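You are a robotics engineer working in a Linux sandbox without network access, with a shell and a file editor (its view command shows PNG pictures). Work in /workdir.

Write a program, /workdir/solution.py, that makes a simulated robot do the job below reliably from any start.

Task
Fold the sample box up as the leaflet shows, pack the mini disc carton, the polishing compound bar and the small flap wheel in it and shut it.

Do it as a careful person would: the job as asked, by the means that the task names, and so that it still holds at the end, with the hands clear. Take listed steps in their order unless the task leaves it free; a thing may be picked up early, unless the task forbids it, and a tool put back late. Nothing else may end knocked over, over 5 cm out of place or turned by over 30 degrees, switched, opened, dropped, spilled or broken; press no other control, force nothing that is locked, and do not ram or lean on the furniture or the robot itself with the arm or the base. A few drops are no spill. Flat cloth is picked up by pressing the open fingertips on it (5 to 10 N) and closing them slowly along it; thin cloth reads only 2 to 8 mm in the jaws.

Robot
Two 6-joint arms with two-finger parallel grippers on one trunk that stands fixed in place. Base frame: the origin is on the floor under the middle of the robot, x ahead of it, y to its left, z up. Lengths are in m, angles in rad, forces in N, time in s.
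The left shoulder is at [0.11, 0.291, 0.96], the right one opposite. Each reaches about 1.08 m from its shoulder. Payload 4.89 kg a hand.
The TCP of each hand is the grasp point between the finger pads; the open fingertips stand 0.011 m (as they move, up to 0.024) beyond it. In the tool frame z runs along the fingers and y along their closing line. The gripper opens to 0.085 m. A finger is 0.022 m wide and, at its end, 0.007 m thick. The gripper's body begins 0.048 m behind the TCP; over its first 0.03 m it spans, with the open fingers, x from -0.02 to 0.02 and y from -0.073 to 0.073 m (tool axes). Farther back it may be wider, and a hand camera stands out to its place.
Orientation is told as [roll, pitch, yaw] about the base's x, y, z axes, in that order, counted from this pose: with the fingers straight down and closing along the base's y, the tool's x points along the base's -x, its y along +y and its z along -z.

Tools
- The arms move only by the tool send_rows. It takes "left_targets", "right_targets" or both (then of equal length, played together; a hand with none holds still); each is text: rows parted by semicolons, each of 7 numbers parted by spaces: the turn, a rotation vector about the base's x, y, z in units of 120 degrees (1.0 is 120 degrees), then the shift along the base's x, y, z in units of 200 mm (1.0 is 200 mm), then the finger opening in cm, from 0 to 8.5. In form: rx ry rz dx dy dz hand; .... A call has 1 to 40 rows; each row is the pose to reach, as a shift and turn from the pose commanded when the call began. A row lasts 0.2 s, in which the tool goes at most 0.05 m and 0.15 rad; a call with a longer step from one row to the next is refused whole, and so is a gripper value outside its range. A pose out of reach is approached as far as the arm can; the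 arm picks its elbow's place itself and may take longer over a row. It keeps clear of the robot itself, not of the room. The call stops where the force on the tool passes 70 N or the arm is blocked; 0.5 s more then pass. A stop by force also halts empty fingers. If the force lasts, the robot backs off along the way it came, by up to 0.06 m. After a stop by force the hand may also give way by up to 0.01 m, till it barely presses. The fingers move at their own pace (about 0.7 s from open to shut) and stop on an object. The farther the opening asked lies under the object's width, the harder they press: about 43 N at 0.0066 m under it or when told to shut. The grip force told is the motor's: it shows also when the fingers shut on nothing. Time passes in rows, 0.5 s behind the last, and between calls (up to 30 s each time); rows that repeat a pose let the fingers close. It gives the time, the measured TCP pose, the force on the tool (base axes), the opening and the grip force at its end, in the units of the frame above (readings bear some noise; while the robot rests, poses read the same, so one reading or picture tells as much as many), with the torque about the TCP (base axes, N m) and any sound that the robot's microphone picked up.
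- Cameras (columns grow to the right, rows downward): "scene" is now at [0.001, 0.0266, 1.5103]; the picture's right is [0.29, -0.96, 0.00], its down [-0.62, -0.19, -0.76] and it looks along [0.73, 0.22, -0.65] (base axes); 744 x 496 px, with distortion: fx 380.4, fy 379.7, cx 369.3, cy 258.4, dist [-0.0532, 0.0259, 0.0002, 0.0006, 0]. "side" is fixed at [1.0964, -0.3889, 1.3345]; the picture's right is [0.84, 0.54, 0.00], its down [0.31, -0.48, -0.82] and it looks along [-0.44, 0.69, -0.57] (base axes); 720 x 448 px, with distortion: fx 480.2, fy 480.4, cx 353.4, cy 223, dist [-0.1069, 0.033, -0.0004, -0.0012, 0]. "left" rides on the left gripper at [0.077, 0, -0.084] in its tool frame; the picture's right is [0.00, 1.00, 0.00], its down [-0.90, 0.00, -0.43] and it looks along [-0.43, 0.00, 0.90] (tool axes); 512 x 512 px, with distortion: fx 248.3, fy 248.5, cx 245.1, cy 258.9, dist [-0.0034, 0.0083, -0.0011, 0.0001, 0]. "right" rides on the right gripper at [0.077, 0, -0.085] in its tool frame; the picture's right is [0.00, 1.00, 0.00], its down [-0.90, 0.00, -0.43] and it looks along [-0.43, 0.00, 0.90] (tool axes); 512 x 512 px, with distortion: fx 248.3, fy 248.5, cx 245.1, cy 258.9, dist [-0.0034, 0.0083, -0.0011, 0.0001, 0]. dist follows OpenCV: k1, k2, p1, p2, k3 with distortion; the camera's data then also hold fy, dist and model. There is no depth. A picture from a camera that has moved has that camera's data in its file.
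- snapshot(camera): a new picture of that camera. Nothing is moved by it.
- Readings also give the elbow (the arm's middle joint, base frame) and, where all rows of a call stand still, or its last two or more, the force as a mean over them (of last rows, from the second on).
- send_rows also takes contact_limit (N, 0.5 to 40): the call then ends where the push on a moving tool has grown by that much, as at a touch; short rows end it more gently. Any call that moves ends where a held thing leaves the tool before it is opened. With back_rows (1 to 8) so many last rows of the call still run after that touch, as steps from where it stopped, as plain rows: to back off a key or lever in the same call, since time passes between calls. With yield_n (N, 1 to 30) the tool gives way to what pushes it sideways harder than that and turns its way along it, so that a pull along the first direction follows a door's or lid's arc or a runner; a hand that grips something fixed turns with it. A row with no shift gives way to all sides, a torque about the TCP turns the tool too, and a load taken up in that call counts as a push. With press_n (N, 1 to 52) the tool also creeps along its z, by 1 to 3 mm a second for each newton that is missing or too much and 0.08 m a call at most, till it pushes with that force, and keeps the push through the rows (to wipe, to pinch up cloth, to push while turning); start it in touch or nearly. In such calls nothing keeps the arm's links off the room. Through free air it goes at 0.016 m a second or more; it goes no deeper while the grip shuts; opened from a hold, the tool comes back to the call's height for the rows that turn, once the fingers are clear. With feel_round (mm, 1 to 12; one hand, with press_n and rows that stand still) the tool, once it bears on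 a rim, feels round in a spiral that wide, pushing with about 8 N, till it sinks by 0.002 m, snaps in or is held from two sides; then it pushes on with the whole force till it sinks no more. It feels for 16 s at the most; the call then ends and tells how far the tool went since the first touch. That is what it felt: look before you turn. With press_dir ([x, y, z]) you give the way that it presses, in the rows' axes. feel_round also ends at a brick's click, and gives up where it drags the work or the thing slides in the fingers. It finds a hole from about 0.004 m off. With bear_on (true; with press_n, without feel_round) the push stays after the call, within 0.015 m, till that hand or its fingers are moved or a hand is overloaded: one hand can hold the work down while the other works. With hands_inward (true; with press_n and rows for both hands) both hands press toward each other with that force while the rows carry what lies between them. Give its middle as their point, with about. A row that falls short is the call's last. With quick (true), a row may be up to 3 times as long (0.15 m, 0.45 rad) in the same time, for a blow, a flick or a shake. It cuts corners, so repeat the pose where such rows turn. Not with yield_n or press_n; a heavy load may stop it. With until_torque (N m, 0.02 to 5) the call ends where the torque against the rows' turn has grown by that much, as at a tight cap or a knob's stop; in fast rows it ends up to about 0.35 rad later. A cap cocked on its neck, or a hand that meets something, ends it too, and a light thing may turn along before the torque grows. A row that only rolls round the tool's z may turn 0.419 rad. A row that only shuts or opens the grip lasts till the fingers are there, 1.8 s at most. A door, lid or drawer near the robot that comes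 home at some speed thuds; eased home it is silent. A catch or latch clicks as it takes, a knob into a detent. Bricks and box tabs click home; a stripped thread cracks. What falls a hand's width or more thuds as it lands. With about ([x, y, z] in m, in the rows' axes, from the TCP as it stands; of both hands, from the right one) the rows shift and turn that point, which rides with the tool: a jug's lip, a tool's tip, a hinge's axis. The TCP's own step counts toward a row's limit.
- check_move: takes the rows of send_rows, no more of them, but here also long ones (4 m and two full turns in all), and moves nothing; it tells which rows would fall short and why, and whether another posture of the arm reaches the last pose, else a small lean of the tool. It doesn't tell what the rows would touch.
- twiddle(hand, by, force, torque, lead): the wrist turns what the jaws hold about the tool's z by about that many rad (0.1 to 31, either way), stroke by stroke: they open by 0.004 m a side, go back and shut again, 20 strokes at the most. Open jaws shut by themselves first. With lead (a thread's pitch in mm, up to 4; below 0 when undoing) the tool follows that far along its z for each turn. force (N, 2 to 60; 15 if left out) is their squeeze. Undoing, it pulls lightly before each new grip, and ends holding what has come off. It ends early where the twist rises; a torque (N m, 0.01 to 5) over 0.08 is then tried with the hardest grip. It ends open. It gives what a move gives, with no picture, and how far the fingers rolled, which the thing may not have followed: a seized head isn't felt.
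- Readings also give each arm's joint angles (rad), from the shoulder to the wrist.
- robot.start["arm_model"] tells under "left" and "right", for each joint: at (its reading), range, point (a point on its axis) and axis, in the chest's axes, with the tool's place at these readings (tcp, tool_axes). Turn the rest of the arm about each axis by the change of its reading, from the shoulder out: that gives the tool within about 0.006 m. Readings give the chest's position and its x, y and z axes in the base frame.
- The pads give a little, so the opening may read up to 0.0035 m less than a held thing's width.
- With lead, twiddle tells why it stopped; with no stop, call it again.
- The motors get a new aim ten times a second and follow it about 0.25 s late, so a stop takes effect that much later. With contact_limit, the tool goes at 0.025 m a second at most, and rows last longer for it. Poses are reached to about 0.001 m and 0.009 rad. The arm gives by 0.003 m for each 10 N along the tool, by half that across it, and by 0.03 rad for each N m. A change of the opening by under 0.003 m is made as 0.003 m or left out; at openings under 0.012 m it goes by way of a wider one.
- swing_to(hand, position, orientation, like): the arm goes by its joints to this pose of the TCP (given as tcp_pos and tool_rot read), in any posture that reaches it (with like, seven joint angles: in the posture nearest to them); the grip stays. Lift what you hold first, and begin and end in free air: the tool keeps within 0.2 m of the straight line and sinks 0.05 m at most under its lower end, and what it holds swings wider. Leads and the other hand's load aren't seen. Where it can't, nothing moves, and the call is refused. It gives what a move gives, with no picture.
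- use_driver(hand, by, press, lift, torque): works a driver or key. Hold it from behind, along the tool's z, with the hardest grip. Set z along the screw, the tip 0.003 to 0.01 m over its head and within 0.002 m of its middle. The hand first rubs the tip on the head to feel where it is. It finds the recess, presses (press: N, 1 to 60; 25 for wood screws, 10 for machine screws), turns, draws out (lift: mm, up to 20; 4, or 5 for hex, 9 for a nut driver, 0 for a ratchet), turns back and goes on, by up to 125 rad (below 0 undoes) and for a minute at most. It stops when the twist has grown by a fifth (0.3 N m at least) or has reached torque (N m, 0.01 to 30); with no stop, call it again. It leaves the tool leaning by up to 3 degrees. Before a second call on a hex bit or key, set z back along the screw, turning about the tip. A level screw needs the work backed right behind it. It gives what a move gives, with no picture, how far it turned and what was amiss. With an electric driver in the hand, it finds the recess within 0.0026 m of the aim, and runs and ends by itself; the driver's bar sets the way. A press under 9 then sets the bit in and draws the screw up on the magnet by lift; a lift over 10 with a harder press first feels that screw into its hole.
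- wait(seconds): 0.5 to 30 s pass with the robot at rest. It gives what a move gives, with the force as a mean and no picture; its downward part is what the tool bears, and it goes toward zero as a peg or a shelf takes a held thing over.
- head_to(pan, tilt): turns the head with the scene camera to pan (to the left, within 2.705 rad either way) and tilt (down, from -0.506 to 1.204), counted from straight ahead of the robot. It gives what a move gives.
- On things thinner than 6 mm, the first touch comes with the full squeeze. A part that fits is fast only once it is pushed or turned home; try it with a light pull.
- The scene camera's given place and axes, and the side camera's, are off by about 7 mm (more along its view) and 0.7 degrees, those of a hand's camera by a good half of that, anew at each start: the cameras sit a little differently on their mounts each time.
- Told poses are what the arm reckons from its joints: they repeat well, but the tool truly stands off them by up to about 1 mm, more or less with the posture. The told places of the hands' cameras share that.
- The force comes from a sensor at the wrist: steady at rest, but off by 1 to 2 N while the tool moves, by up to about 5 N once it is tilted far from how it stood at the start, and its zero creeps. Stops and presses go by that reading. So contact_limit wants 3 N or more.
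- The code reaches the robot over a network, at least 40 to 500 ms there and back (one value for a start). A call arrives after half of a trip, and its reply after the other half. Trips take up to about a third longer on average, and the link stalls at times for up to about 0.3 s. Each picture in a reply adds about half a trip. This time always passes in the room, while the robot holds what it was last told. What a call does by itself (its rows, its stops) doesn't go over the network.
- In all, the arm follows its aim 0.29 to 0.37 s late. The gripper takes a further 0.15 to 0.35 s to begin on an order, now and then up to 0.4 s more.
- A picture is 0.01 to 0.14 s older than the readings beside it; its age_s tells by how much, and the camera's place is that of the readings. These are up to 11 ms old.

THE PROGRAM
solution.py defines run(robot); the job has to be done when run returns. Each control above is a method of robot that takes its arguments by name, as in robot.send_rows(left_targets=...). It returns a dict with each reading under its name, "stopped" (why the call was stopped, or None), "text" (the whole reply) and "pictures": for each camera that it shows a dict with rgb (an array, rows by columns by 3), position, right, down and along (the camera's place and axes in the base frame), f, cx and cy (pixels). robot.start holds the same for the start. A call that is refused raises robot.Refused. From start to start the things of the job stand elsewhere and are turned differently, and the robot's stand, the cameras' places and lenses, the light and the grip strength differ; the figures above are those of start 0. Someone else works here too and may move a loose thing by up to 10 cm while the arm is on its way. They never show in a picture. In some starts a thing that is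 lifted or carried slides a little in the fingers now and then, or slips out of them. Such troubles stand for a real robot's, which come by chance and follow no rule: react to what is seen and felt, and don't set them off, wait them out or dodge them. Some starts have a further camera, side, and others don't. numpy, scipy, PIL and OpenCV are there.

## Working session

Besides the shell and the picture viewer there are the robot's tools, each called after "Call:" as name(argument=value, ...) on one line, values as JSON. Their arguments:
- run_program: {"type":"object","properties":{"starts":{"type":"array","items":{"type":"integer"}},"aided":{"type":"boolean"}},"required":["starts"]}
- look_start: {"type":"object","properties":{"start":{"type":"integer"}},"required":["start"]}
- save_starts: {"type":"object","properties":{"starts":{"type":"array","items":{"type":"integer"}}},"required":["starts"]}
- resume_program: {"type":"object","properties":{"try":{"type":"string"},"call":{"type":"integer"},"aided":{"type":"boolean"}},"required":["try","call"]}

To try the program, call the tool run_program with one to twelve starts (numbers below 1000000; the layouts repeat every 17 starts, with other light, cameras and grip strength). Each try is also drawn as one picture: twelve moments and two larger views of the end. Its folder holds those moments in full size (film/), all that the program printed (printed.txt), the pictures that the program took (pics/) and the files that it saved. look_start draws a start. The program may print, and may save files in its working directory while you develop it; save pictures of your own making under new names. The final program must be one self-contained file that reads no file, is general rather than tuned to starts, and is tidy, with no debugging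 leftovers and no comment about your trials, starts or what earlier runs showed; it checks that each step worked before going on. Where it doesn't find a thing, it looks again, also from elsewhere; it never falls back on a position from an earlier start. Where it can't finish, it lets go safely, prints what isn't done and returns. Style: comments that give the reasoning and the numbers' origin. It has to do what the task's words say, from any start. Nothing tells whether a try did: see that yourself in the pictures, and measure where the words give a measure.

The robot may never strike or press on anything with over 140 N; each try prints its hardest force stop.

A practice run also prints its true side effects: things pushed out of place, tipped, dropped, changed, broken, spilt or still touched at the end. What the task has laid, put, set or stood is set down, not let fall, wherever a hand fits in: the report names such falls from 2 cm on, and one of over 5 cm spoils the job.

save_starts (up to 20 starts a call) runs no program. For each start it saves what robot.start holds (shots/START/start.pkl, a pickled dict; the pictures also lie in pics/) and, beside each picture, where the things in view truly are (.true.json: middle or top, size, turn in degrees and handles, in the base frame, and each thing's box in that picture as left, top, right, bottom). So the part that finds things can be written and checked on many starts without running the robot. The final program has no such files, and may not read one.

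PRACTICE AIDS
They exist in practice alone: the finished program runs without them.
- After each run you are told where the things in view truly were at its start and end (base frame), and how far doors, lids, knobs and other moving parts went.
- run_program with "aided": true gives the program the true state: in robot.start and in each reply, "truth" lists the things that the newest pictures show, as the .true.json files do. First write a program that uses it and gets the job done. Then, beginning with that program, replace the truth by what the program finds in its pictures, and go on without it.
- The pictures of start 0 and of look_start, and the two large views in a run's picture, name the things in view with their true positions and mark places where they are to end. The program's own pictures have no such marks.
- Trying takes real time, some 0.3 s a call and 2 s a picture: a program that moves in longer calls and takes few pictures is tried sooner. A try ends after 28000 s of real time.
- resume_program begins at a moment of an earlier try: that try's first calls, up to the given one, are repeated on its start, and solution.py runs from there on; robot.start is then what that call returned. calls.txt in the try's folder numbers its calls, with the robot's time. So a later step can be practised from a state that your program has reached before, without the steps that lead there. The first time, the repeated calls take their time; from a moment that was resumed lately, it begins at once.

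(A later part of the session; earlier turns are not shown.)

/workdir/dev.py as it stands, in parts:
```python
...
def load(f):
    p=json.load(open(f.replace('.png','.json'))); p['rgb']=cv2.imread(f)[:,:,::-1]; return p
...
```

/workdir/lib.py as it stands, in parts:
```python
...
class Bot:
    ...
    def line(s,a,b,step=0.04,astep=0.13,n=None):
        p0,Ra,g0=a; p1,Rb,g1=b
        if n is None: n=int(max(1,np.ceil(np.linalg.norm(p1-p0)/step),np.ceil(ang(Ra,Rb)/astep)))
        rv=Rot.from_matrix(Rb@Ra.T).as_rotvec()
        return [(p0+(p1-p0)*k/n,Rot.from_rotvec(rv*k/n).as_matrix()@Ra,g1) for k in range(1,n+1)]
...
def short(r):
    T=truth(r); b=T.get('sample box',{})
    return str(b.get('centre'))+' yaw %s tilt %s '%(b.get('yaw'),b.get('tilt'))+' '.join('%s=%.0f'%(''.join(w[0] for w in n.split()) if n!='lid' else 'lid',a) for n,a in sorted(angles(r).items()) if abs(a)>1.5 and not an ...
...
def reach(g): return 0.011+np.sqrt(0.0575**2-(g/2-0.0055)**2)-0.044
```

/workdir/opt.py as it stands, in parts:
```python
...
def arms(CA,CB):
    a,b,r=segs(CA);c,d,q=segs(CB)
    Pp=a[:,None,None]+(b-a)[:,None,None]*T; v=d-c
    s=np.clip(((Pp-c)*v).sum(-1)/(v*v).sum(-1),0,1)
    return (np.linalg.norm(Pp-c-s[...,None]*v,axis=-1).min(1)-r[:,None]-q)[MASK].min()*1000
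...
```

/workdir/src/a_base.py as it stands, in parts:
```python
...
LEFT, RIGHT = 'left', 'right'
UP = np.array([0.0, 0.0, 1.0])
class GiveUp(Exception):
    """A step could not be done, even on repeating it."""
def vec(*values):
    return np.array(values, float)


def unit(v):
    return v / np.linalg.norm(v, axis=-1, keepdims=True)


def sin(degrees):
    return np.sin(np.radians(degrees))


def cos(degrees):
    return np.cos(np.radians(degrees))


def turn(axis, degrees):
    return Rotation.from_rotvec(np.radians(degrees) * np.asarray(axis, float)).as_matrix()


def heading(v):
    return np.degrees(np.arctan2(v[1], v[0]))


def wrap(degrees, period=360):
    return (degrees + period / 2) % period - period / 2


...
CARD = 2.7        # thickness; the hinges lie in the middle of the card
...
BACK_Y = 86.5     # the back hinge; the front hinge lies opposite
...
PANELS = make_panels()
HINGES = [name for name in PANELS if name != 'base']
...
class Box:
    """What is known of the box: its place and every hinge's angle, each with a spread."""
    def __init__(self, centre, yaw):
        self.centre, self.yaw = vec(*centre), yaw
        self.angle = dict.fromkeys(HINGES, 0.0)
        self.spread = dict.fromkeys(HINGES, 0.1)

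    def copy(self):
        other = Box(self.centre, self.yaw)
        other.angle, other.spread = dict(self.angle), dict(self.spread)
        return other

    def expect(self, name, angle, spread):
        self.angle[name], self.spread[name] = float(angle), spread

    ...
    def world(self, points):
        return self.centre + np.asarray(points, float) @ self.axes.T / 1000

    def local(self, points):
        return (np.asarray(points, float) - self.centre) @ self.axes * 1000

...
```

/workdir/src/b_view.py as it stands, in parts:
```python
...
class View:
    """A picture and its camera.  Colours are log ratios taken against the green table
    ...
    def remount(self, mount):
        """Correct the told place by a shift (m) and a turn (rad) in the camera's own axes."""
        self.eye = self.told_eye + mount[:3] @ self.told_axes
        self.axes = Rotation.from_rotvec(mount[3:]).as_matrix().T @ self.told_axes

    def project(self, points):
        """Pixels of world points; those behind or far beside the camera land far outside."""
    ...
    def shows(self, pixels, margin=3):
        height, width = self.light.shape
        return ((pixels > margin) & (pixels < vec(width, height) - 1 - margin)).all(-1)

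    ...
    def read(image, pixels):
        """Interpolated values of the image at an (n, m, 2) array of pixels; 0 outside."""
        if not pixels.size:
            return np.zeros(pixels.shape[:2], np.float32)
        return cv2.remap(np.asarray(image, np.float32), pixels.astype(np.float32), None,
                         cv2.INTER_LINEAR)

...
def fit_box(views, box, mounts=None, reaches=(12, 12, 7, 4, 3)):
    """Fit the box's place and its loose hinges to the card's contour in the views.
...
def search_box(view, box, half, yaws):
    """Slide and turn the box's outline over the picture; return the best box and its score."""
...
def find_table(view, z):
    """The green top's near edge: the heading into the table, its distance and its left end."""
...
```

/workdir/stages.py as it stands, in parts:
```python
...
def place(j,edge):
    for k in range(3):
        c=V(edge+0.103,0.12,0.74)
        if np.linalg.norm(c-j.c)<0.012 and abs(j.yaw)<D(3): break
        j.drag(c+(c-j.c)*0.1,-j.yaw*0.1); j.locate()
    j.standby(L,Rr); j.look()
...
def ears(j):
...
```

```bash
cd /workdir; grep -h -e STOPPED -e SHORT runs/*/printed.txt | cut -c1-170 | sed 's/[0-9.-]\+/N/g' | sort | uniq -c | sort -rn | head; grep -l "left the tool" runs/*/printed.txt; grep -B2 -A1 "left the tool" runs/*/printed.txt | cut -c1-200 | head -12; cat runs/025_start13/printed.txt | cut -c1-190; grep -h "^#" runs/029_start13/printed.txt runs/034_start13/printed.txt runs/035_start13/printed.txt | cut -c1-150
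```

```text
      5 STOPPED stopped in row N (right hand): the force on the tool changed by as muc
      4 STOPPED stopped in row N (right hand): the held thing left the tool; the commanded pose is now the measured one
      4 SHORT left hand  row N (row N: joint N at its end (N is at the shoulder); short by N m and N rad)
      3 STOPPED stopped in row N (left hand): the force on the tool changed by as muc
      2 STOPPED stopped in row N (right hand): the force on the tool changed by as much as was asked; the commanded pose now lies on the row's line, as far along as the tool got
      2 STOPPED stopped in row N (left hand): the force on the tool changed by as much
      1 STOPPED stopped in row N (left hand): the force on the tool passed its limit at N N (the readings are from after the stop); the commanded pose is now the me
      1 STOPPED stopped in row N (left hand): the force on the tool changed by as much as was asked; the commanded pose now lies on the row's line, as far along as the tool got
runs/020_start13/printed.txt
runs/021_start13/printed.txt
runs/024_start13/printed.txt
runs/020_start13/printed.txt-#17 z42 e [0.4 0.3 3.7] F [ 2.4 -0.7  6.5] [0.694, 0.115]  -1.0 tilt 0 fw=86 iw=53 lfe=95 ls=72 rfe=94 rs=73 wt=19 
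runs/020_start13/printed.txt-#18 z30 e [0.8 2.3 9.2] F [ 4.2  3.  17.4] [0.694, 0.115]  -1.0 tilt 0 fw=88 iw=60 lfe=97 ls=73 rfe=96 rs=73 wt=14 
runs/020_start13/printed.txt:STOPPED stopped in row 3 (right hand): the held thing left the tool; the commanded pose is now the measured one
runs/020_start13/printed.txt-#20 z20 e [0. 0. 0.] F [-3.6  1.7  8.4] [0.694, 0.115]  -1.0 tilt 0 fw=84 iw=66 lfe=93 ls=74 rfe=92 rs=74 wt=15 
runs/020_start13/printed.txt:STOPPED stopped in row 4 (right hand): the held thing left the tool; the commanded pose is now the measured one
runs/020_start13/printed.txt-#22 shut e [3.6 0.8 5.4] F [ 8.6  4.  14.2] [0.694, 0.115]  -1.0 tilt 0 fw=89 iw=77 lfe=101 ls=77 rfe=100 rs=77 wt=12 
--
runs/021_start13/printed.txt-#29 shut e [ 1.6 -1.7 10.9] F [-1.3 -6.9 21.8] [0.694, 0.116]  -1.0 tilt 0 fw=65 iw=77 lfe=83 ls=78 rfe=84 rs=78 wt=24 
runs/021_start13/printed.txt-0.0501
runs/021_start13/printed.txt:STOPPED stopped in row 3 (right hand): the held thing left the tool; the commanded pose is now the measured one
runs/021_start13/printed.txt-#31 up e [0. 0. 0.] F [ 0.1 -0.4  0.2] [0.694, 0.116]  -1.0 tilt 0 fw=54 iw=44 lfe=84 ls=76 rfe=84 rs=78 wt=18 
--
#8 lift r=46.1 z0=-5.0 F0=[-11.3  -0.3   3.2] e [-0.5  0.1  2.3] F [-13.   -1.    7.1] [0.694, 0.112]  -2.0 tilt 0 ls=48 
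#12 over e [-2.8  1.   3.3] F [-9.1 -0.6  7.3] [0.696, 0.112]  -2.0 tilt 0 lbe=-71 lfe=-71 ls=158 
#14 rest e [0. 0. 0.] F [ 0.1 -0.6 -0.4] [0.696, 0.112]  -2.0 tilt 0 lbe=-39 lfe=-39 ls=94 
#26 lift r=49.1 z0=-0.1 F0=[15.2  1.   0.9] e [-0.4  0.7  3.7] F [12.2  2.   8.9] [0.694, 0.113]  -2.0 tilt 0 lbe=-39 lfe=-39 ls=94 rs=52 
#30 over e [2.9 0.5 3.8] F [ 8.2 -0.1  6.3] [0.693, 0.114]  -1.0 tilt 0 lbe=-39 lfe=-39 ls=94 rbe=-62 rfe=-62 rs=156 
#32 rest e [0. 0. 0.] F [ 0.4 -0.8  0. ] [0.693, 0.114]  -1.0 tilt 0 lbe=-39 lfe=-39 ls=94 rbe=-33 rfe=-33 rs=92 
#80 lift r=50.2 z0=3.2 F0=[ -1.1 -12.2   4.1] e [-0.2  0.2  2.7] F [  0.1 -11.9   8.4] [0.696, 0.114]  -2.0 tilt 0 iw=34 lfe=88 ls=85 rfe=86 rs=84 wt=18 
#81 rest e [0. 0. 0.] F [0.7 0.1 0.7] [0.696, 0.114]  -2.0 tilt 0 iw=12 lfe=88 ls=85 rfe=86 rs=84 wt=4 
#83 -130 e [ 1.1 -0.7  0.6] F [ 2.1 -4.2  1.3] [0.696, 0.114]  -2.0 tilt 0 fw=23 iw=68 lfe=88 ls=85 rfe=86 rs=84 wt=25 
#84 (-100, 59) e [ 0.9 -0.3  1.5] F [ 1.5 -4.2  2.9] [0.696, 0.114]  -2.0 tilt 0 fw=44 iw=81 lfe=88 ls=85 rfe=86 rs=84 wt=25 
#85 (-85, 59) e [ 0.9 -0.5  1.4] F [ 1.1 -2.9  3.2] [0.696, 0.114]  -2.0 tilt 0 fw=56 iw=84 lfe=88 ls=85 rfe=86 rs=84 wt=25 
#86 (-72, 58) e [0.5 0.1 1.7] F [ 0.5 -2.7  3.2] [0.696, 0.114]  -2.0 tilt 0 fw=66 iw=84 lfe=88 ls=85 rfe=86 rs=84 wt=24 
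#87 (-62, 54) e [ 0.7 -0.   1.7] F [-0.4 -2.2  3.9] [0.696, 0.114]  -2.0 tilt 0 fw=74 iw=86 lfe=88 ls=85 rfe=87 rs=84 wt=24 
#88 (-58, 46) e [0.8 0.3 2.4] F [ 0.3 -1.6  5.1] [0.696, 0.114]  -2.0 tilt 0 fw=80 iw=94 lfe=88 ls=86 rfe=88 rs=86 wt=24 
#89 (-56, 36) e [0.5 1.  2.7] F [-0.5 -0.   5.9] [0.696, 0.114]  -2.0 tilt 0 fw=85 iw=107 lfe=89 ls=88 rfe=89 rs=88 wt=24 
#90 dwell e [0.6 0.8 1.7] F [ 0.1 -0.1  4.9] [0.696, 0.114]  -2.0 tilt 0 fw=85 iw=109 lfe=89 ls=88 rfe=89 rs=88 wt=24 
#92 rest e [0.4 0.4 0.3] F [ 0.5 -0.2  0.4] [0.696, 0.114]  -2.0 tilt 0 fw=48 iw=63 lfe=88 ls=88 rfe=87 rs=88 wt=11 
#5 lift r=50.7 z0=3.1 F0=[  0.9 -12.1   3.4] e [0.1 0.8 3.1] F [ -0.8 -11.8   8.5] [0.696, 0.114]  -2.0 iw=36 lfe=88 ls=85 rfe=86 rs=84 wt=18 
#6 rest e [0. 0. 0.] F [0.4 0.4 0.6] [0.696, 0.114]  -2.0 iw=13 lfe=88 ls=85 rfe=86 rs=84 wt=4 
#8 80 e [ 0.4 -0.7  0.1] F [ 0.2 -2.2  1. ] [0.696, 0.114]  -2.0 fw=64 iw=26 lfe=88 ls=85 rfe=86 rs=84 wt=13 
#9 (-88, 88) e [ 0.5 -0.8  0.8] F [ 1.1 -2.5  2.5] [0.696, 0.114]  -2.0 fw=75 iw=26 lfe=88 ls=85 rfe=87 rs=84 wt=12 
#10 (-78, 79) e [ 0.2 -0.5  1.7] F [ 0.4 -2.1  3.1] [0.696, 0.114]  -2.0 fw=86 iw=23 lfe=89 ls=85 rfe=89 rs=84 wt=10 
#11 (-72, 73) e [ 0.6 -0.2  1. ] F [ 0.5 -2.9  4.3] [0.696, 0.114]  -2.0 fw=90 iw=25 lfe=90 ls=85 rfe=91 rs=84 wt=12 
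#12 (-67, 68) e [ 0.4 -1.4  2.9] F [ 1.2 -3.6  7.2] [0.696, 0.114]  -2.0 fw=91 iw=30 lfe=91 ls=85 rfe=91 rs=84 wt=17 
#13 (-64, 62) e [0.3 0.1 4.3] F [-0.  -1.7  9.7] [0.696, 0.114]  -2.0 fw=91 iw=34 lfe=92 ls=85 rfe=92 rs=84 wt=29 
#14 (-62, 56) e [0.3 0.3 3.6] F [1.3 0.4 8.9] [0.696, 0.114]  -2.0 fw=89 iw=34 lfe=91 ls=85 rfe=92 rs=84 wt=50 
#15 (-61, 50) e [ 0.5 -0.1  5.3] F [ 1.2 -0.2 10.7] [0.696, 0.114]  -2.0 fw=88 iw=33 lfe=92 ls=86 rfe=94 rs=85 wt=65 
#16 (-60, 44) e [0.4 0.5 4.7] F [ 0.7 -0.6  9.6] [0.696, 0.114]  -2.0 fw=90 iw=28 lfe=93 ls=89 rfe=93 rs=89 wt=88 
#17 (-58, 38) e [0.8 0.4 5.5] F [ 0.7  0.6 11.1] [0.696, 0.114]  -2.0 fw=91 iw=29 lfe=93 ls=90 rfe=93 rs=90 wt=98 
#18 dwell e [0.9 0.4 5.3] F [ 0.7  0.5 10.7] [0.696, 0.114]  -2.0 fw=90 iw=29 lfe=90 ls=90 rfe=90 rs=90 wt=98 
#4 (-110, 72)[] e [-0.   0.3  0.2] F [ 0.1 -0.6  1.1] [0.696, 0.109]  -3.0 fw=52 iw=34 lfe=88 ls=90 wt=58 
#5 (-95, 63)[] e [-0.3  0.2  0.8] F [ 0.9 -1.2  1.3] [0.696, 0.109]  -3.0 fw=58 iw=36 lfe=88 ls=90 wt=66 
#6 (-82, 57)[] e [-0.1 -0.2  0.3] F [ 0.2 -1.3  1.4] [0.696, 0.109]  -3.0 fw=68 iw=38 lfe=89 ls=90 wt=70 
#7 (-70, 48)[] e [ 0.3 -0.7  1.5] F [ 0.7 -2.3  3.5] [0.696, 0.109]  -3.0 fw=70 iw=41 lfe=89 ls=90 wt=74 
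#8 (-60, 37)[] e [ 0.7 -1.1  7.8] F [ 0.1 -6.2 15.2] [0.696, 0.11]  -3.0 fw=72 iw=56 lfe=92 ls=91 wt=63 
#9 (-54, 27)[] e [ 1.3  0.1 12.5] F [-0.7 -5.5 23.4] [0.696, 0.11]  -3.0 fw=77 iw=64 lfe=97 ls=92 wt=58 
#10 (-54, 17)[] e [1.2 2.7 9.9] F [ 1.4  2.7 19.1] [0.696, 0.11]  -3.0 fw=87 iw=94 lfe=97 ls=92 wt=39 
#11 (-58, 9)[] e [-0.   0.3  0.7] F [0.4 0.9 1.3] [0.696, 0.11]  -3.0 fw=88 iw=83 lfe=90 ls=92 wt=72 
#12 (-63, 6)[] e [-0.3  0.2  0.2] F [0.1 2.4 0.6] [0.696, 0.11]  -3.0 fw=88 iw=84 lfe=90 ls=92 wt=77 
#13 (-68, 7)[] e [ 0.4  0.7 -0.1] F [ 0.2  2.9 -0.6] [0.696, 0.11]  -3.0 fw=89 iw=86 lfe=90 ls=92 wt=81 
#14 (-73, 8)[] e [-0.1  3.4  0.1] F [ 1.4 12.   0.5] [0.696, 0.11]  -3.0 fw=89 iw=90 lfe=90 ls=92 wt=78 
#15 (-78, 9)[] e [-0.3  5.1  0.5] F [ 1.2 14.7 -1.7] [0.696, 0.11]  -3.0 fw=89 iw=99 lfe=90 ls=92 wt=73 
#16 (-83, 10)[] e [-0.7  5.6  0.9] F [ 2.  14.4 -1.3] [0.696, 0.109]  -3.0 fw=90 iw=109 lfe=90 ls=92 wt=70 
#17 (-86, 10)[] e [-0.6  7.   0.9] F [ 2.7 18.4 -1.7] [0.696, 0.109]  -3.0 fw=90 iw=109 lfe=90 ls=92 wt=71 
#19 off e [0.1 0.3 0.3] F [ 0.1 -0.8 -0.1] [0.696, 0.109]  -3.0 fw=90 iw=100 lfe=90 ls=92 wt=79 
#2 wait e [ 0.   0.  -0.2] F [-0.1 -0.3 -0.2] [0.696, 0.11]  -3.0 fw=90 iw=99 lfe=90 ls=92 wt=80 ['heard: click, click']
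#4 touch[ 3.63498393e-02 -8.12776947e+01  5.57005945e+01] e [0. 0. 0.] F [-1.1  0.9  2.9] [0.696, 0.11]  -3.0 fw=90 iw=99 lfe=90 ls=92 wt=80 
#5 [ -0.1 -80.6  53.9] e [0. 0. 0.] F [-3.7 -1.2 14.5] [0.696, 0.11]  -3.0 fw=90 iw=92 lfe=90 ls=92 wt=87 
#6 [  0.1 -80.2  53.4] e [0. 0. 0.] F [-5.9 -3.3 25.2] [0.696, 0.11]  -3.0 fw=90 iw=85 lfe=90 ls=92 wt=94 
#7 [  0.2 -80.1  53.2] e [0. 0. 0.] F [-7.9 -3.8 40. ] [0.696, 0.11]  -3.0 fw=90 iw=85 lfe=90 ls=92 wt=94 
#8 off e [0. 0. 0.] F [-0.4 -0.3  0.3] [0.696, 0.11]  -3.0 fw=90 iw=85 lfe=90 ls=92 wt=94 
#9 wait e [-0.   0.1  0.2] F [ 0.  -0.4  0.3] [0.696, 0.11]  -3.0 fw=90 iw=85 lfe=90 ls=92 wt=94 
```

```bash
cd /workdir; cat > src/d_arms.py <<'E'


# ---------------------------------------------------------------- the arms

Pose = namedtuple('Pose', 'place axes grip')    # TCP (m), tool axes as columns, opening (m)
DOWN = np.diag([-1.0, 1.0, -1.0])               # the tool's axes at zero roll, pitch and yaw
SHOULDER = {LEFT: vec(0.06, 0.42, 0.96), RIGHT: vec(0.06, -0.42, 0.96)}   # from the arm model
TIP_CORNERS = vec(*((x, y, 0) for x in (-11, 11) for y in (-6.5, 6.5)))   # shut fingers, mm
BULGE = 12.5      # half the thickness of the shut fingers just above their tips, mm


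def attitude(camera, lean_x=0, lean_y=0):
    """Tool axes with the camera toward that heading and the wrist leaning along X and Y."""
    wrist = unit(vec(np.tan(np.radians(lean_x)), np.tan(np.radians(lean_y)), 1))
    axis = np.cross(UP, wrist)
    lean = turn(axis / max(np.linalg.norm(axis), 1e-9), np.degrees(np.arccos(wrist[2])))
    return lean @ turn(UP, camera - 180) @ DOWN


def finger_length(grip):
    """How far the tips stand beyond the TCP: the fingers swing on links of 57.5 mm."""
    return np.sqrt(0.0575 ** 2 - (grip / 2 - 0.0055) ** 2) - 0.033


def spare_reach(hand, pose):
    """How much farther (m) the arm could stretch at this pose, and its last joint's angle.

    The link lengths are those of the arm model: upper arm and forearm together 0.8172,
    the wrist 0.1333 to the side and 0.0997 down, and 0.242 from there to the TCP.
    """
    along = pose.axes[:, 2]
    wrist = pose.place - 0.242 * along - SHOULDER[hand]
    aside = np.arcsin(min(1.0, 0.1333 / np.hypot(wrist[0], wrist[1])))
    swing = heading(wrist) + np.degrees(aside) * (1 if hand == LEFT else -1)
    link = unit(np.cross(along, vec(-sin(swing), cos(swing), 0)))
    forearm_end = wrist - 0.0997 * link
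    stretch = np.hypot(forearm_end @ vec(cos(swing), sin(swing), 0), forearm_end[2])
    roll = np.arctan2(-pose.axes[:, 0] @ np.cross(along, link), -pose.axes[:, 0] @ link)
    return 0.8172 - stretch, roll


def reachable(hand, *poses):
    """With 12 mm of stretch and some of the last joint's 3.05 rad to spare."""
    return all(spare > 0.012 and abs(roll) < 2.75
               for spare, roll in (spare_reach(hand, pose) for pose in poses))


def shifted(pose, by):
    return pose._replace(place=pose.place + by)


class Arms:
    """Absolute poses on top of send_rows, whose rows count from the last commanded pose."""

    def __init__(self, robot):
        self.robot, self.state, self.heard = robot, robot.start, ''
        self.aim = {hand: Pose(None, None, min(0.085, self.opening(hand))) for hand in (LEFT, RIGHT)}
        self.settle(LEFT, RIGHT)

    def settle(self, *hands):
        """Count on from the measured pose.  Done under load, this keeps the load."""
        for hand in hands:
            axes = Rotation.from_euler('xyz', self.state[hand + '_tool_rot']).as_matrix() @ DOWN
            self.aim[hand] = Pose(vec(*self.state[hand + '_tcp_pos']), axes, self.aim[hand].grip)

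    def opening(self, hand):
        return self.state[hand + '_grip_width']

    def force(self, hand):
        return vec(*self.state[hand + '_contact_force'])

    def tip(self, hand):
        pose = self.aim[hand]
        return pose.place + pose.axes[:, 2] * finger_length(pose.grip)

    def take(self, reply):
        self.state = reply
        self.heard += ''.join(line for line in reply['text'].split('\n') if line.startswith('heard'))

    def wait(self, seconds):
        self.take(self.robot.wait(seconds=seconds))

    def between(self, start, poses, step):
        """Rows through the poses, at most step (m) and 0.13 rad apart."""
        rows = []
        for end in poses:
            way = end.place - start.place
            swing = Rotation.from_matrix(end.axes @ start.axes.T).as_rotvec()
            count = int(max(np.linalg.norm(way) / step, np.linalg.norm(swing) / 0.13)) + 1
            rows += [Pose(start.place + way * k / count,
                          Rotation.from_rotvec(swing * k / count).as_matrix() @ start.axes, end.grip)
                     for k in range(1, count + 1)]
            start = end
        return rows

    def row_text(self, hand, pose):
        start = self.aim[hand]
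        swing = Rotation.from_matrix(pose.axes @ start.axes.T).as_rotvec() / np.radians(120)
        return ' '.join('%.5f' % v for v in (*swing, *(pose.place - start.place) / 0.2, pose.grip * 100))

    def move(self, paths, step=0.04, **options):
        """Take each hand through its poses; False if the move was stopped or fell short."""
        rows = {hand: self.between(self.aim[hand], poses, step) for hand, poses in paths.items()}
        count = max(len(own) for own in rows.values())
        rows = {hand: own + own[-1:] * (count - len(own)) for hand, own in rows.items()}
        for first in range(0, count, 40):
            self.take(self.robot.send_rows(
                **{hand + '_targets': '; '.join(self.row_text(hand, pose) for pose in own[first:first + 40])
                   for hand, own in rows.items()}, **options))
            for hand, own in rows.items():
                self.aim[hand] = own[first:first + 40][-1]
            if self.state['stopped'] or any('out of reach' in key for key in self.state):
                self.settle(*rows)
                return False
        return True

    def go(self, hand, *poses, step=0.04, **options):
        return self.move({hand: poses}, step, **options)

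    def press(self, hands, force, direction, **options):
        """Creep along direction for two seconds until the hands push with that force."""
        self.move({hand: [self.aim[hand]] * 10 for hand in hands}, press_n=force,
                  press_dir=[float(v) for v in direction], **options)
        self.settle(*hands)

    def feel(self, hand, pose, expected, force=5):
        """Go down to pose until something bears the tool; False if nothing does.

        The force reading is noisy in motion, so a stop above the expected TCP height
        counts only if the force is still there at rest.
        """
        for _ in range(4):
            before = self.force(hand)[2]
            if self.go(hand, pose, step=0.002, contact_limit=force):
                return False
            if self.aim[hand].place[2] < expected or self.force(hand)[2] - before > force / 2:
                break
        return True
E
cat > src/e_job.py <<'E'


# ---------------------------------------------------------------- the job

BENCH = 0.74      # a usual bench height; only the first guess, until pictures and touch tell
CLEAR = 140       # fingertips travel this high (mm), above every standing wall
INSET = 0.088     # the base's middle this far from the table's edge lets the near panels overhang

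# A flat panel's fold: who does it, where along the hinge (lift, then overfold), with what
# attitudes, and how far.  A crease springs back to 0.6 of the angle it was held at, so
# a panel that is to stand at 90 degrees has to be held at 150; the angles asked are a
# little larger because the arm gives.  least is the angle that the next steps need.
Fold = namedtuple('Fold', 'name hand width spots attitudes push over aim least')
NEAR_SIDE = Fold('near side', RIGHT, 51.5, (10, 10), ((270, -15, 0), (270, -15, 0)), 12, 167, 93, 86)
FAR_SIDE = Fold('far side', LEFT, 51.5, (5, 25), ((90, 0, 0), (90, 5, 12)), 16, 162, 92, 86)
FAR_WING = Fold('far wing', LEFT, 42, (235, 235), ((90, 0, 0), (90, 5, 12)), 16, 167, 98, 91)
NEAR_WING = Fold('near wing', LEFT, 42, (258, 252), ((90, -10, 0), (90, -16, 24)), 12, 167, 97, 91)
# The flap is left leaning out, so that it will press on the inner wall and hold the lid.
FLAP = Fold('flap', LEFT, 42.5, (0, 0), ((180, 0, 0), (180, 0, 10)), 16, 122, 69, 58)

# Where the other hand pins the card: it leans away from the fold and from the working hand.
Hold = namedtuple('Hold', 'hand x y attitude force')


class Job:
    def __init__(self, robot):
        self.robot, self.arms = robot, Arms(robot)
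        self.mounts = {LEFT: np.zeros(6), RIGHT: np.zeros(6)}
        self.tints, self.seen = {}, {}
        self.box = self.table = self.held = None

    # ---- poses in the box frame

    def tip(self, point, axes, grip=0.0):
        """The pose that puts the middle of the fingertips at this point."""
        axes = self.box.axes @ axes
        return Pose(self.box.world(point) - axes[:, 2] * finger_length(grip), axes, grip)

    def corner(self, point, axes, side=0):
        """The shut tip's lowest corner at the point's height, its end toward side * Y at its Y."""
        corners = TIP_CORNERS @ axes.T
        return self.tip(vec(*point) - vec(0, side * (side * corners[:, 1]).max(), corners[:, 2].min()), axes)

    def ball(self, point, axes):
        """The shut tip taken as a ball, for pushes whose direction keeps changing."""
        return self.tip(point + axes[:, 2] * BULGE, axes)

    def where(self, hand):
        return self.box.local(self.arms.tip(hand))

    # ---- moves

    def rise(self, hand, height=CLEAR):
        """Go straight up.  In free air the measured pose is again the commanded one."""
        if self.held and self.held.hand == hand:
            self.held = None
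        gap = height - self.where(hand)[2]
        if gap > 20:
            self.arms.go(hand, shifted(self.arms.aim[hand], UP * gap / 1000))
            self.arms.settle(hand)

    def route(self, hand, pose):
        """Over the top to the pose, ending at rest so that a picture can follow."""
        self.rise(hand)
        low = CLEAR - self.box.local(pose.place + pose.axes[:, 2] * finger_length(pose.grip))[2]
        return [shifted(pose, UP * max(low, 0) / 1000), pose, pose]

    def travel(self, hand, pose):
        return self.arms.go(hand, *self.route(hand, pose))

    def stand_by(self, *hands):
        spots = {LEFT: self.tip((-20, 270, 200), attitude(135, 0, 10)),
                 RIGHT: self.tip((-110, -250, 200), attitude(210, -15, -10))}
        self.arms.move({hand: self.route(hand, spots[hand]) for hand in hands})

    def park(self, *hands):
        """Out of the other arm's way, in front of the hand's own shoulder."""
        spots = {hand: Pose(SHOULDER[hand] + vec(0.44, 0, 0.05), DOWN, 0.0) for hand in hands}
        self.arms.move({hand: self.route(hand, spots[hand]) for hand in hands})

    def touch(self, hand, pose, doubt=0.004):
        """Set the tip down where pose has it touch; returns how much higher (m) it stopped."""
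        self.travel(hand, shifted(pose, UP * (doubt + 0.006)))
        self.arms.feel(hand, shifted(pose, -UP * (doubt + 0.003)), pose.place[2] - doubt + 0.0055)
        return self.arms.aim[hand].place[2] - pose.place[2]

    def hold(self, hold):
        if self.held is hold:
            return
        self.touch(hold.hand, self.corner((hold.x, hold.y, CARD), attitude(*hold.attitude)))
        self.arms.press([hold.hand], hold.force, -UP, bear_on=True)
        self.held = hold

    # ---- looking

    def picture(self, camera):
        picture = self.robot.snapshot(camera=camera)['pictures'][camera]
        view = View(camera, picture, *self.tints.get(camera, ()))
        self.tints[camera] = (view.tint,)
        view.remount(self.mounts.get(camera, np.zeros(6)))
        return view

    def look(self, hand):
        """Bring the box's place up to date from this hand's camera."""
        view = self.picture(hand)
        box, agree = fit_box([view], self.box)
        if agree > 0.6:
            self.box = box
        return view

    def measure(self, hand, name):
        return self.box.angle[name]

    def find_blank(self):
        """Find the table and the blank with the head, turning it if they are not in view."""
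        pan, tilt = self.robot.start['head pan, tilt']
        for look_aside in (0, 0, -0.5, 0.5):
            view = self.picture('scene')
            table = find_table(view, BENCH)
            if table:
                guess = Box(turn(UP, table.yaw) @ vec(table.edge + 0.25, 0, BENCH), 0)
                box, score = search_box(view, guess, 0.7, np.arange(0, 360, 6))
                if score > 0.65:
                    self.box, self.table = fit_box([view], box)[0], table
                    return
            self.arms.move({hand: [Pose(SHOULDER[hand] * vec(1, 1.4, 1) + vec(0.4, 0, 0.1), DOWN, 0.0)]
                            for hand in (LEFT, RIGHT)})
            self.robot.head_to(pan=pan + look_aside, tilt=tilt)
        raise GiveUp('the flat box was not found')

    def overview(self):
        """Look at the whole box with the left hand's camera, wherever it has got to."""
        for height in (200, 300):
            square = turn(UP, self.table.yaw - self.box.yaw)
            self.travel(LEFT, self.tip(vec(0, 75, height) + square @ vec(30, 0, 0), square @ attitude(180)))
            view = self.picture(LEFT)
            box, score = search_box(view, self.box, 0.15, self.box.yaw + np.arange(-40, 41, 4))
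            box, agree = fit_box([view], box, {LEFT: self.mounts[LEFT]})
            if agree > 0.7:
                self.box = box
                return view
        raise GiveUp('the box was lost from view')

    def refine_table(self, view):
        """From above, the table's dark front face no longer blurs where its top ends."""
        axes = turn(UP, self.table.yaw)
        along = (self.box.centre @ axes)[1] + np.arange(-0.3, 0.4, 0.01)
        depth = self.table.edge + np.arange(-0.04, 0.07, 0.001)
        grid = np.stack([*np.meshgrid(depth, along), np.full((len(along), len(depth)), self.box.centre[2])], -1)
        pixels = view.project(grid @ axes.T)
        green = view.read(view.table, pixels) > 0.5
        first = green.argmax(1)
        outside = np.arange(len(depth)) < first[:, None] - 3
        good = ((first > 8) & (green.sum(1) > 10) & view.shows(pixels).all(1)
                & ((view.read(view.card, pixels) * outside).sum(1) < 2))
        if good.sum() > 12:
            points = np.c_[depth[first[good]], along[good]].astype(np.float32)
            dx, dy, x, y = cv2.fitLine(points, cv2.DIST_WELSCH, 0.003, 1e-4, 1e-4).ravel()
            skew = float(np.degrees(np.arctan(-dx / dy)))
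            if abs(skew) < 4:
                self.table = Table(self.table.yaw + skew, x * cos(skew) + y * sin(skew), self.table.left_end)

    def calibrate(self):
        """Fit the hand cameras' mounts on the flat blank.

        A mount's error turns with the hand while the blank stays, so views from three
        headings of each hand tell the two apart.
        """
        views = []
        for hand, spots in (
                (LEFT, (((30, 75, 200), (180, 0, 0)), ((0, 20, 220), (90, 0, 15)),
                        ((-20, 110, 220), (260, -10, 0)))),
                (RIGHT, (((-70, 20, 200), (180, -20, 0)), ((-60, 40, 200), (270, -20, -15)),
                         ((-60, -20, 200), (110, -22, 0))))):
            self.stand_by(RIGHT if hand == LEFT else LEFT)
            for point, angles in spots:
                self.travel(hand, self.tip(point, attitude(*angles)))
                views.append(self.picture(hand))
        mounts = dict(self.mounts)
        box, agree = fit_box(views, self.box, mounts, (14, 14, 10, 7, 4, 3, 3))
        if agree > 0.75:
            self.box, self.mounts = box, mounts
        self.stand_by(RIGHT)
        return agree > 0.75

    # ---- bringing the blank to the table's edge

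    def work_place(self):
        """The spot along the edge that lies best between the arms, with the flap on the table."""
        axes = turn(UP, self.table.yaw)
        shoulder = SHOULDER[RIGHT] @ axes
        depth = self.table.edge + INSET
        # The right arm comes across the box, which it can up to about 0.98 m from its shoulder.
        aside = np.clip(np.sqrt(max(0.98 ** 2 - (depth - shoulder[0]) ** 2, 0)), 0.1, 0.52)
        return axes @ vec(depth, min(shoulder[1] + aside, self.table.left_end - 0.385), self.box.centre[2])

    def drag(self, centre, yaw):
        """Slide the blank with a fingertip on each end; with one, if the right cannot reach."""
        square = turn(UP, self.table.yaw - self.box.yaw)
        start = self.box
        grips = {LEFT: self.corner((0, 230, CARD), square @ attitude(150, 0, 10))}
        for lean in range(-15, -36, -5):
            pose = self.corner((-40, -60, CARD), square @ attitude(190, lean, -10))
            if reachable(RIGHT, pose, shifted(pose, UP * CLEAR / 1000)):
                grips[RIGHT] = pose
                break
        else:
            grips, yaw = {LEFT: self.corner((0, 40, CARD), square @ attitude(150, 0, 10))}, start.yaw
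        for hand, pose in grips.items():
            higher = self.touch(hand, pose, 3 * start.level_spread + 0.003)
            if hand == LEFT and start.level_spread > 0.001:
                start.centre[2] += higher
                start.level_spread = 0.0003
                if RIGHT in grips:
                    grips[RIGHT] = shifted(grips[RIGHT], UP * higher)
        # The fingertips grip the card better than the table does, so it follows them.
        self.arms.press(list(grips), 15, -UP)
        spots = {hand: self.where(hand) for hand in grips}
        count = int(max(np.linalg.norm((centre - start.centre)[:2]) / 0.012, abs(yaw - start.yaw) / 1.7)) + 1
        paths, self.box = {hand: [] for hand in grips}, start.copy()
        for k in range(1, count + 1):
            self.box.centre[:2] = (start.centre + (centre - start.centre) * k / count)[:2]
            self.box.yaw = start.yaw + (yaw - start.yaw) * k / count
            for hand in grips:
                paths[hand].append(shifted(self.arms.aim[hand], self.box.world(spots[hand]) - self.arms.tip(hand)))
        self.arms.move(paths, press_n=15, press_dir=[0, 0, -1])
        self.arms.settle(*grips)
        self.stand_by(*grips)

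    def place_blank(self):
        self.stand_by(RIGHT)
        for _ in range(7):
            self.refine_table(self.overview())
            miss = (self.work_place() - self.box.centre) @ turn(UP, self.table.yaw)
            skew = wrap(self.table.yaw - self.box.yaw)
            if abs(miss[0]) < 0.008 and -0.01 < miss[1] < 0.03 and abs(skew) < 2.5:
                if self.box.level_spread < 0.001 and self.calibrate():
                    return
            # The card lags the fingers by a tenth or more; the edge is approached warily.
            extra = np.clip(miss * 0.12, -0.012, 0.02)
            self.drag(self.box.centre + turn(UP, self.table.yaw) @ (miss + extra), self.box.yaw + skew * 1.12)
        raise GiveUp('the blank could not be laid along the table\'s edge')

    # ---- sides, wings and flap

    def fold_axes(self, fold, phase):
        """The point on the hinge at which the finger works, the way out, and the attitude."""
        panel = PANELS[fold.name]
        along = vec(abs(panel.outward[1]), abs(panel.outward[0]), 0)
        return panel.hinge + along * fold.spots[phase], panel.outward, attitude(*fold.attitudes[phase])

    def lift_edge(self, hand, hinge, outward, width, axes, push, overhangs):
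        """Push on a flat panel's edge and carry it up by friction, to 50 degrees."""
        def at(r, z):
            return self.tip(vec(hinge[0], hinge[1], z) + outward * (r + 6.5), axes)

        self.arms.go(hand, at(width + 6, 12))
        if overhangs:
            self.arms.go(hand, at(width + 6, -overhangs), step=0.005)
        else:
            ground = self.corner((0, 0, 0), axes).place[2]
            self.arms.feel(hand, at(width + 6, -2), ground + 0.0012, force=4)
        low = self.where(hand)[2]
        self.arms.press([hand], push, -self.box.axes @ outward)
        edge = (self.where(hand) - hinge) @ outward - 6.5
        # The arc shrinks a little so that the push lasts; done quickly, the edge does not creep.
        self.arms.go(hand, *(at(edge - width + (width - a / 25) * cos(a), low + (width - 3 - a / 25) * sin(a))
                             for a in range(10, 51, 10)))
        top = width * sin(50) + 2
        self.arms.go(hand, at(width * cos(50) + 14, top), at(width + 12, top), step=0.025)
        self.arms.settle(hand)

    def overfold(self, hand, hinge, outward, width, axes, start, end):
        """Push a raised panel over to the angle end, and hold it there while the crease sets."""
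        def at(radius, a):
            point = (hinge + (outward * cos(a) + UP * sin(a)) * radius
                     + (outward * sin(a) - UP * cos(a)) * (BULGE + 1.9))
            point[2] = max(point[2], BULGE + 2 + 11 * abs(axes[2, 0]))
            return self.ball(point, axes)

        radius = width - 9
        self.arms.go(hand, at(width + 13, start))
        if self.arms.go(hand, *(at(radius, a) for a in [*np.arange(start + 15, end, 8), end]), step=0.012):
            self.arms.wait(8)
            self.arms.go(hand, *(at(radius, a) for a in np.arange(end, 0.5 * end - 5, -10)), step=0.015)
        self.rise(hand)

    def fold_up(self, fold, hold):
        hand, name, over = fold.hand, fold.name, fold.over
        hinge, outward, axes = self.fold_axes(fold, 0)
        for _ in range(4):
            self.hold(hold)
            self.travel(hand, self.tip(hinge + outward * (fold.width + 12) + UP * 130, axes))
            self.look(hand)
            if self.box.angle[name] < 30:
                overhangs = {NEAR_SIDE.name: 5, NEAR_WING.name: 2}.get(name, 0)
                self.lift_edge(hand, hinge, outward, fold.width, axes, fold.push, overhangs)
            else:
                self.arms.go(hand, self.tip(hinge + outward * (fold.width + 12) + UP * 40, axes))
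            self.overfold(hand, *self.fold_axes(fold, 1)[:2], fold.width, self.fold_axes(fold, 1)[2], 15, over)
            self.travel(hand, self.tip(hinge + outward * (fold.width - 10) + UP * 130, axes))
            self.box.expect(name, fold.aim, 4)
            angle = self.measure(hand, name)
            if angle >= fold.least:
                return
            if angle > 45:
                over = min(over + (fold.aim - angle) / 0.6, 174)
        raise GiveUp('the %s does not stand up' % name)

    def fold_sides(self):
        # Folded over, a side lays its ears on the blank and bends them outward.
        for fold, hold in ((NEAR_SIDE, Hold(LEFT, 52, 0, (70, 20, 22), 35)),
                           (FAR_SIDE, Hold(RIGHT, -26, -5, (183, -24, -12), 35))):
            for end in ('front', 'back'):
                self.box.expect('%s %s ear' % (fold.name.split()[0], end), 0, 0.1)
            self.fold_up(fold, hold)
            self.stand_by(fold.hand)
            if fold is NEAR_SIDE:
                self.stand_by(LEFT)

    # ---- ears

    def fold_ear(self, name, hand, angles, hold):
        side, end = PANELS[PANELS[name].parent], PANELS[name]
        hinge, outward, inward = side.hinge + end.hinge * vec(0, 1, 0), end.outward, -side.outward
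        axes, over = attitude(*angles), 150

        def at(a, gap=BULGE + 1.9, height=35):
            return self.ball(hinge + (outward * cos(a) + inward * sin(a)) * 42
                             + (outward * sin(a) - inward * cos(a)) * gap + UP * height, axes)

        for _ in range(4):
            self.hold(hold)
            self.travel(hand, at(-35, 22, 140))
            self.look(hand)
            self.arms.go(hand, at(-35, 22))
            if self.arms.go(hand, *(at(a) for a in [*range(-30, over, 10), over]), step=0.012):
                self.arms.wait(8)
                self.arms.go(hand, *(at(a) for a in range(over, 65, -10)), step=0.015)
            self.travel(hand, at(60, height=140))
            self.box.expect(name, 88, 4)
            angle = self.measure(hand, name)
            if angle >= 80:
                return
            if angle > 45:
                over = int(min(over + (88 - angle) / 0.6, 162))
        raise GiveUp('the %s does not stay folded in' % name)

    def fold_ears(self):
        middle = Hold(RIGHT, -24, -5, (180, -30, -3), 25)
        self.fold_ear('far back ear', LEFT, (150, 0, 10), middle)
        self.fold_ear('far front ear', LEFT, (75, 2, 3), middle)
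        self.stand_by(LEFT)
        self.fold_ear('near back ear', LEFT, (180, 0, 10), Hold(RIGHT, -10, -55, (165, -18, -25), 25))
        self.stand_by(LEFT, RIGHT)
        self.fold_ear('near front ear', RIGHT, (185, -12, -12), BEHIND_FRONT)

    # ---- front wall and inner wall

    def slide(self, hand, poses, step, limit=40):
        """Go through the poses a few at a time, and stop where the card jams."""
        for first in range(0, len(poses), 2):
            if not self.arms.go(hand, *poses[first:first + 2], step=step):
                return False
            if np.linalg.norm(self.arms.force(hand)) > limit:
                return False
        return True

    def raise_front(self):
        """Stand the front wall up and crease the wall's top over the ears."""
        axes = attitude(180, -18, 0)

        def at(y, z):
            return self.corner((0, y, z), axes, 1)

        self.travel(RIGHT, at(-200, 130))
        self.look(RIGHT)
        # The outermost hinge is the softest, so the first lift turns about that one.
        self.lift_edge(RIGHT, vec(0, -141, 0), vec(0, -1, 0), 53, axes, 14, 0)
        self.arms.go(RIGHT, at(-208, 40), at(-208, 1.5), at(-192, 1.5), step=0.015)
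        self.arms.go(RIGHT, *(at(-BACK_Y - 103 * cos(a), 103 * sin(a) - 11)
                              for a in (8, 14, 20, 26, 32, 40, 48, 56, 64, 72, 80)), step=0.015)
        # Pushing down close to the hinge folds the top without driving the ears in.
        path = ((-88, 88), (-78, 79), (-72, 73), (-67, 68), (-64, 62), (-62, 56), (-61, 50),
                (-60, 44), (-58, 38))
        if self.slide(RIGHT, [at(y, z) for y, z in path], 0.004):
            self.arms.wait(6)
        self.arms.go(RIGHT, at(-58, 60), at(-62, 80), at(-90, 105), at(-130, 125), step=0.015)
        self.arms.settle(RIGHT)
        for name, angle in (('front wall', 52), ('wall top', 58), ('inner wall', 25)):
            self.box.expect(name, angle, 10)

    def tuck_front(self):
        """Roll the inner wall down and push it, low down, until its tabs drop into their slots."""
        axes = attitude(270, -15, 8)

        def at(y, z):
            return self.corner((0, y, z), axes, -1)

        self.travel(RIGHT, at(-150, 130))
        self.look(RIGHT)
        self.arms.go(RIGHT, at(-140, 100), at(-125, 85), step=0.02)
        path = ((-110, 72), (-95, 63), (-82, 57), (-70, 48), (-60, 37), (-54, 27), (-54, 17),
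                (-58, 9), (-63, 6), (-68, 7), (-73, 8), (-78, 9), (-83, 10), (-86, 10))
        self.slide(RIGHT, [at(y, z) for y, z in path], 0.004)
        self.arms.go(RIGHT, at(-60, 20), at(-50, 80), step=0.01)
        self.travel(RIGHT, at(-50, CLEAR))
        for name in ('front wall', 'wall top', 'inner wall'):
            self.box.expect(name, 90, 10 if name != 'front wall' else 1)

    def fold_front(self):
        self.hold(BEHIND_FRONT)
        self.raise_front()
        self.tuck_front()
        if self.measure(RIGHT, 'front wall') < 80:
            raise GiveUp('the front wall is not locked')
        self.touch(RIGHT, self.corner((0, -82, 54), attitude(270, -15, 0)))
        self.arms.press([RIGHT], 25, -UP)
        for name in ['front wall', 'wall top', 'inner wall'] + [n for n in HINGES if 'side' in n or 'ear' in n]:
            self.box.expect(name, 90, 1)
        self.stand_by(RIGHT, LEFT)

    def fold_wings(self):
        self.fold_up(FAR_WING, Hold(RIGHT, -12, 205, (180, -33, -18), 30))
        self.stand_by(LEFT)
        hold = Hold(RIGHT, -10, 178, (176, -33, -15), 35)
        self.fold_up(NEAR_WING, hold)
        self.fold_up(FLAP, hold)
        self.stand_by(LEFT, RIGHT)


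BEHIND_FRONT = Hold(LEFT, 0, 32, (180, 0, 26), 35)
E
python3 - <<'E'
s=open('/workdir/src/a_base.py').read()
s=s.replace("""        self.spread = dict.fromkeys(HINGES, 0.1)

""","""        self.spread = dict.fromkeys(HINGES, 0.1)
        self.level_spread = 0.006    # of the table's height (m), until a finger has felt it

""").replace("""dict(self.spread)
        return other""","""dict(self.spread)
        other.level_spread = self.level_spread
        return other""")
open('/workdir/src/a_base.py','w').write(s)
E
```

```text
(no output)
```

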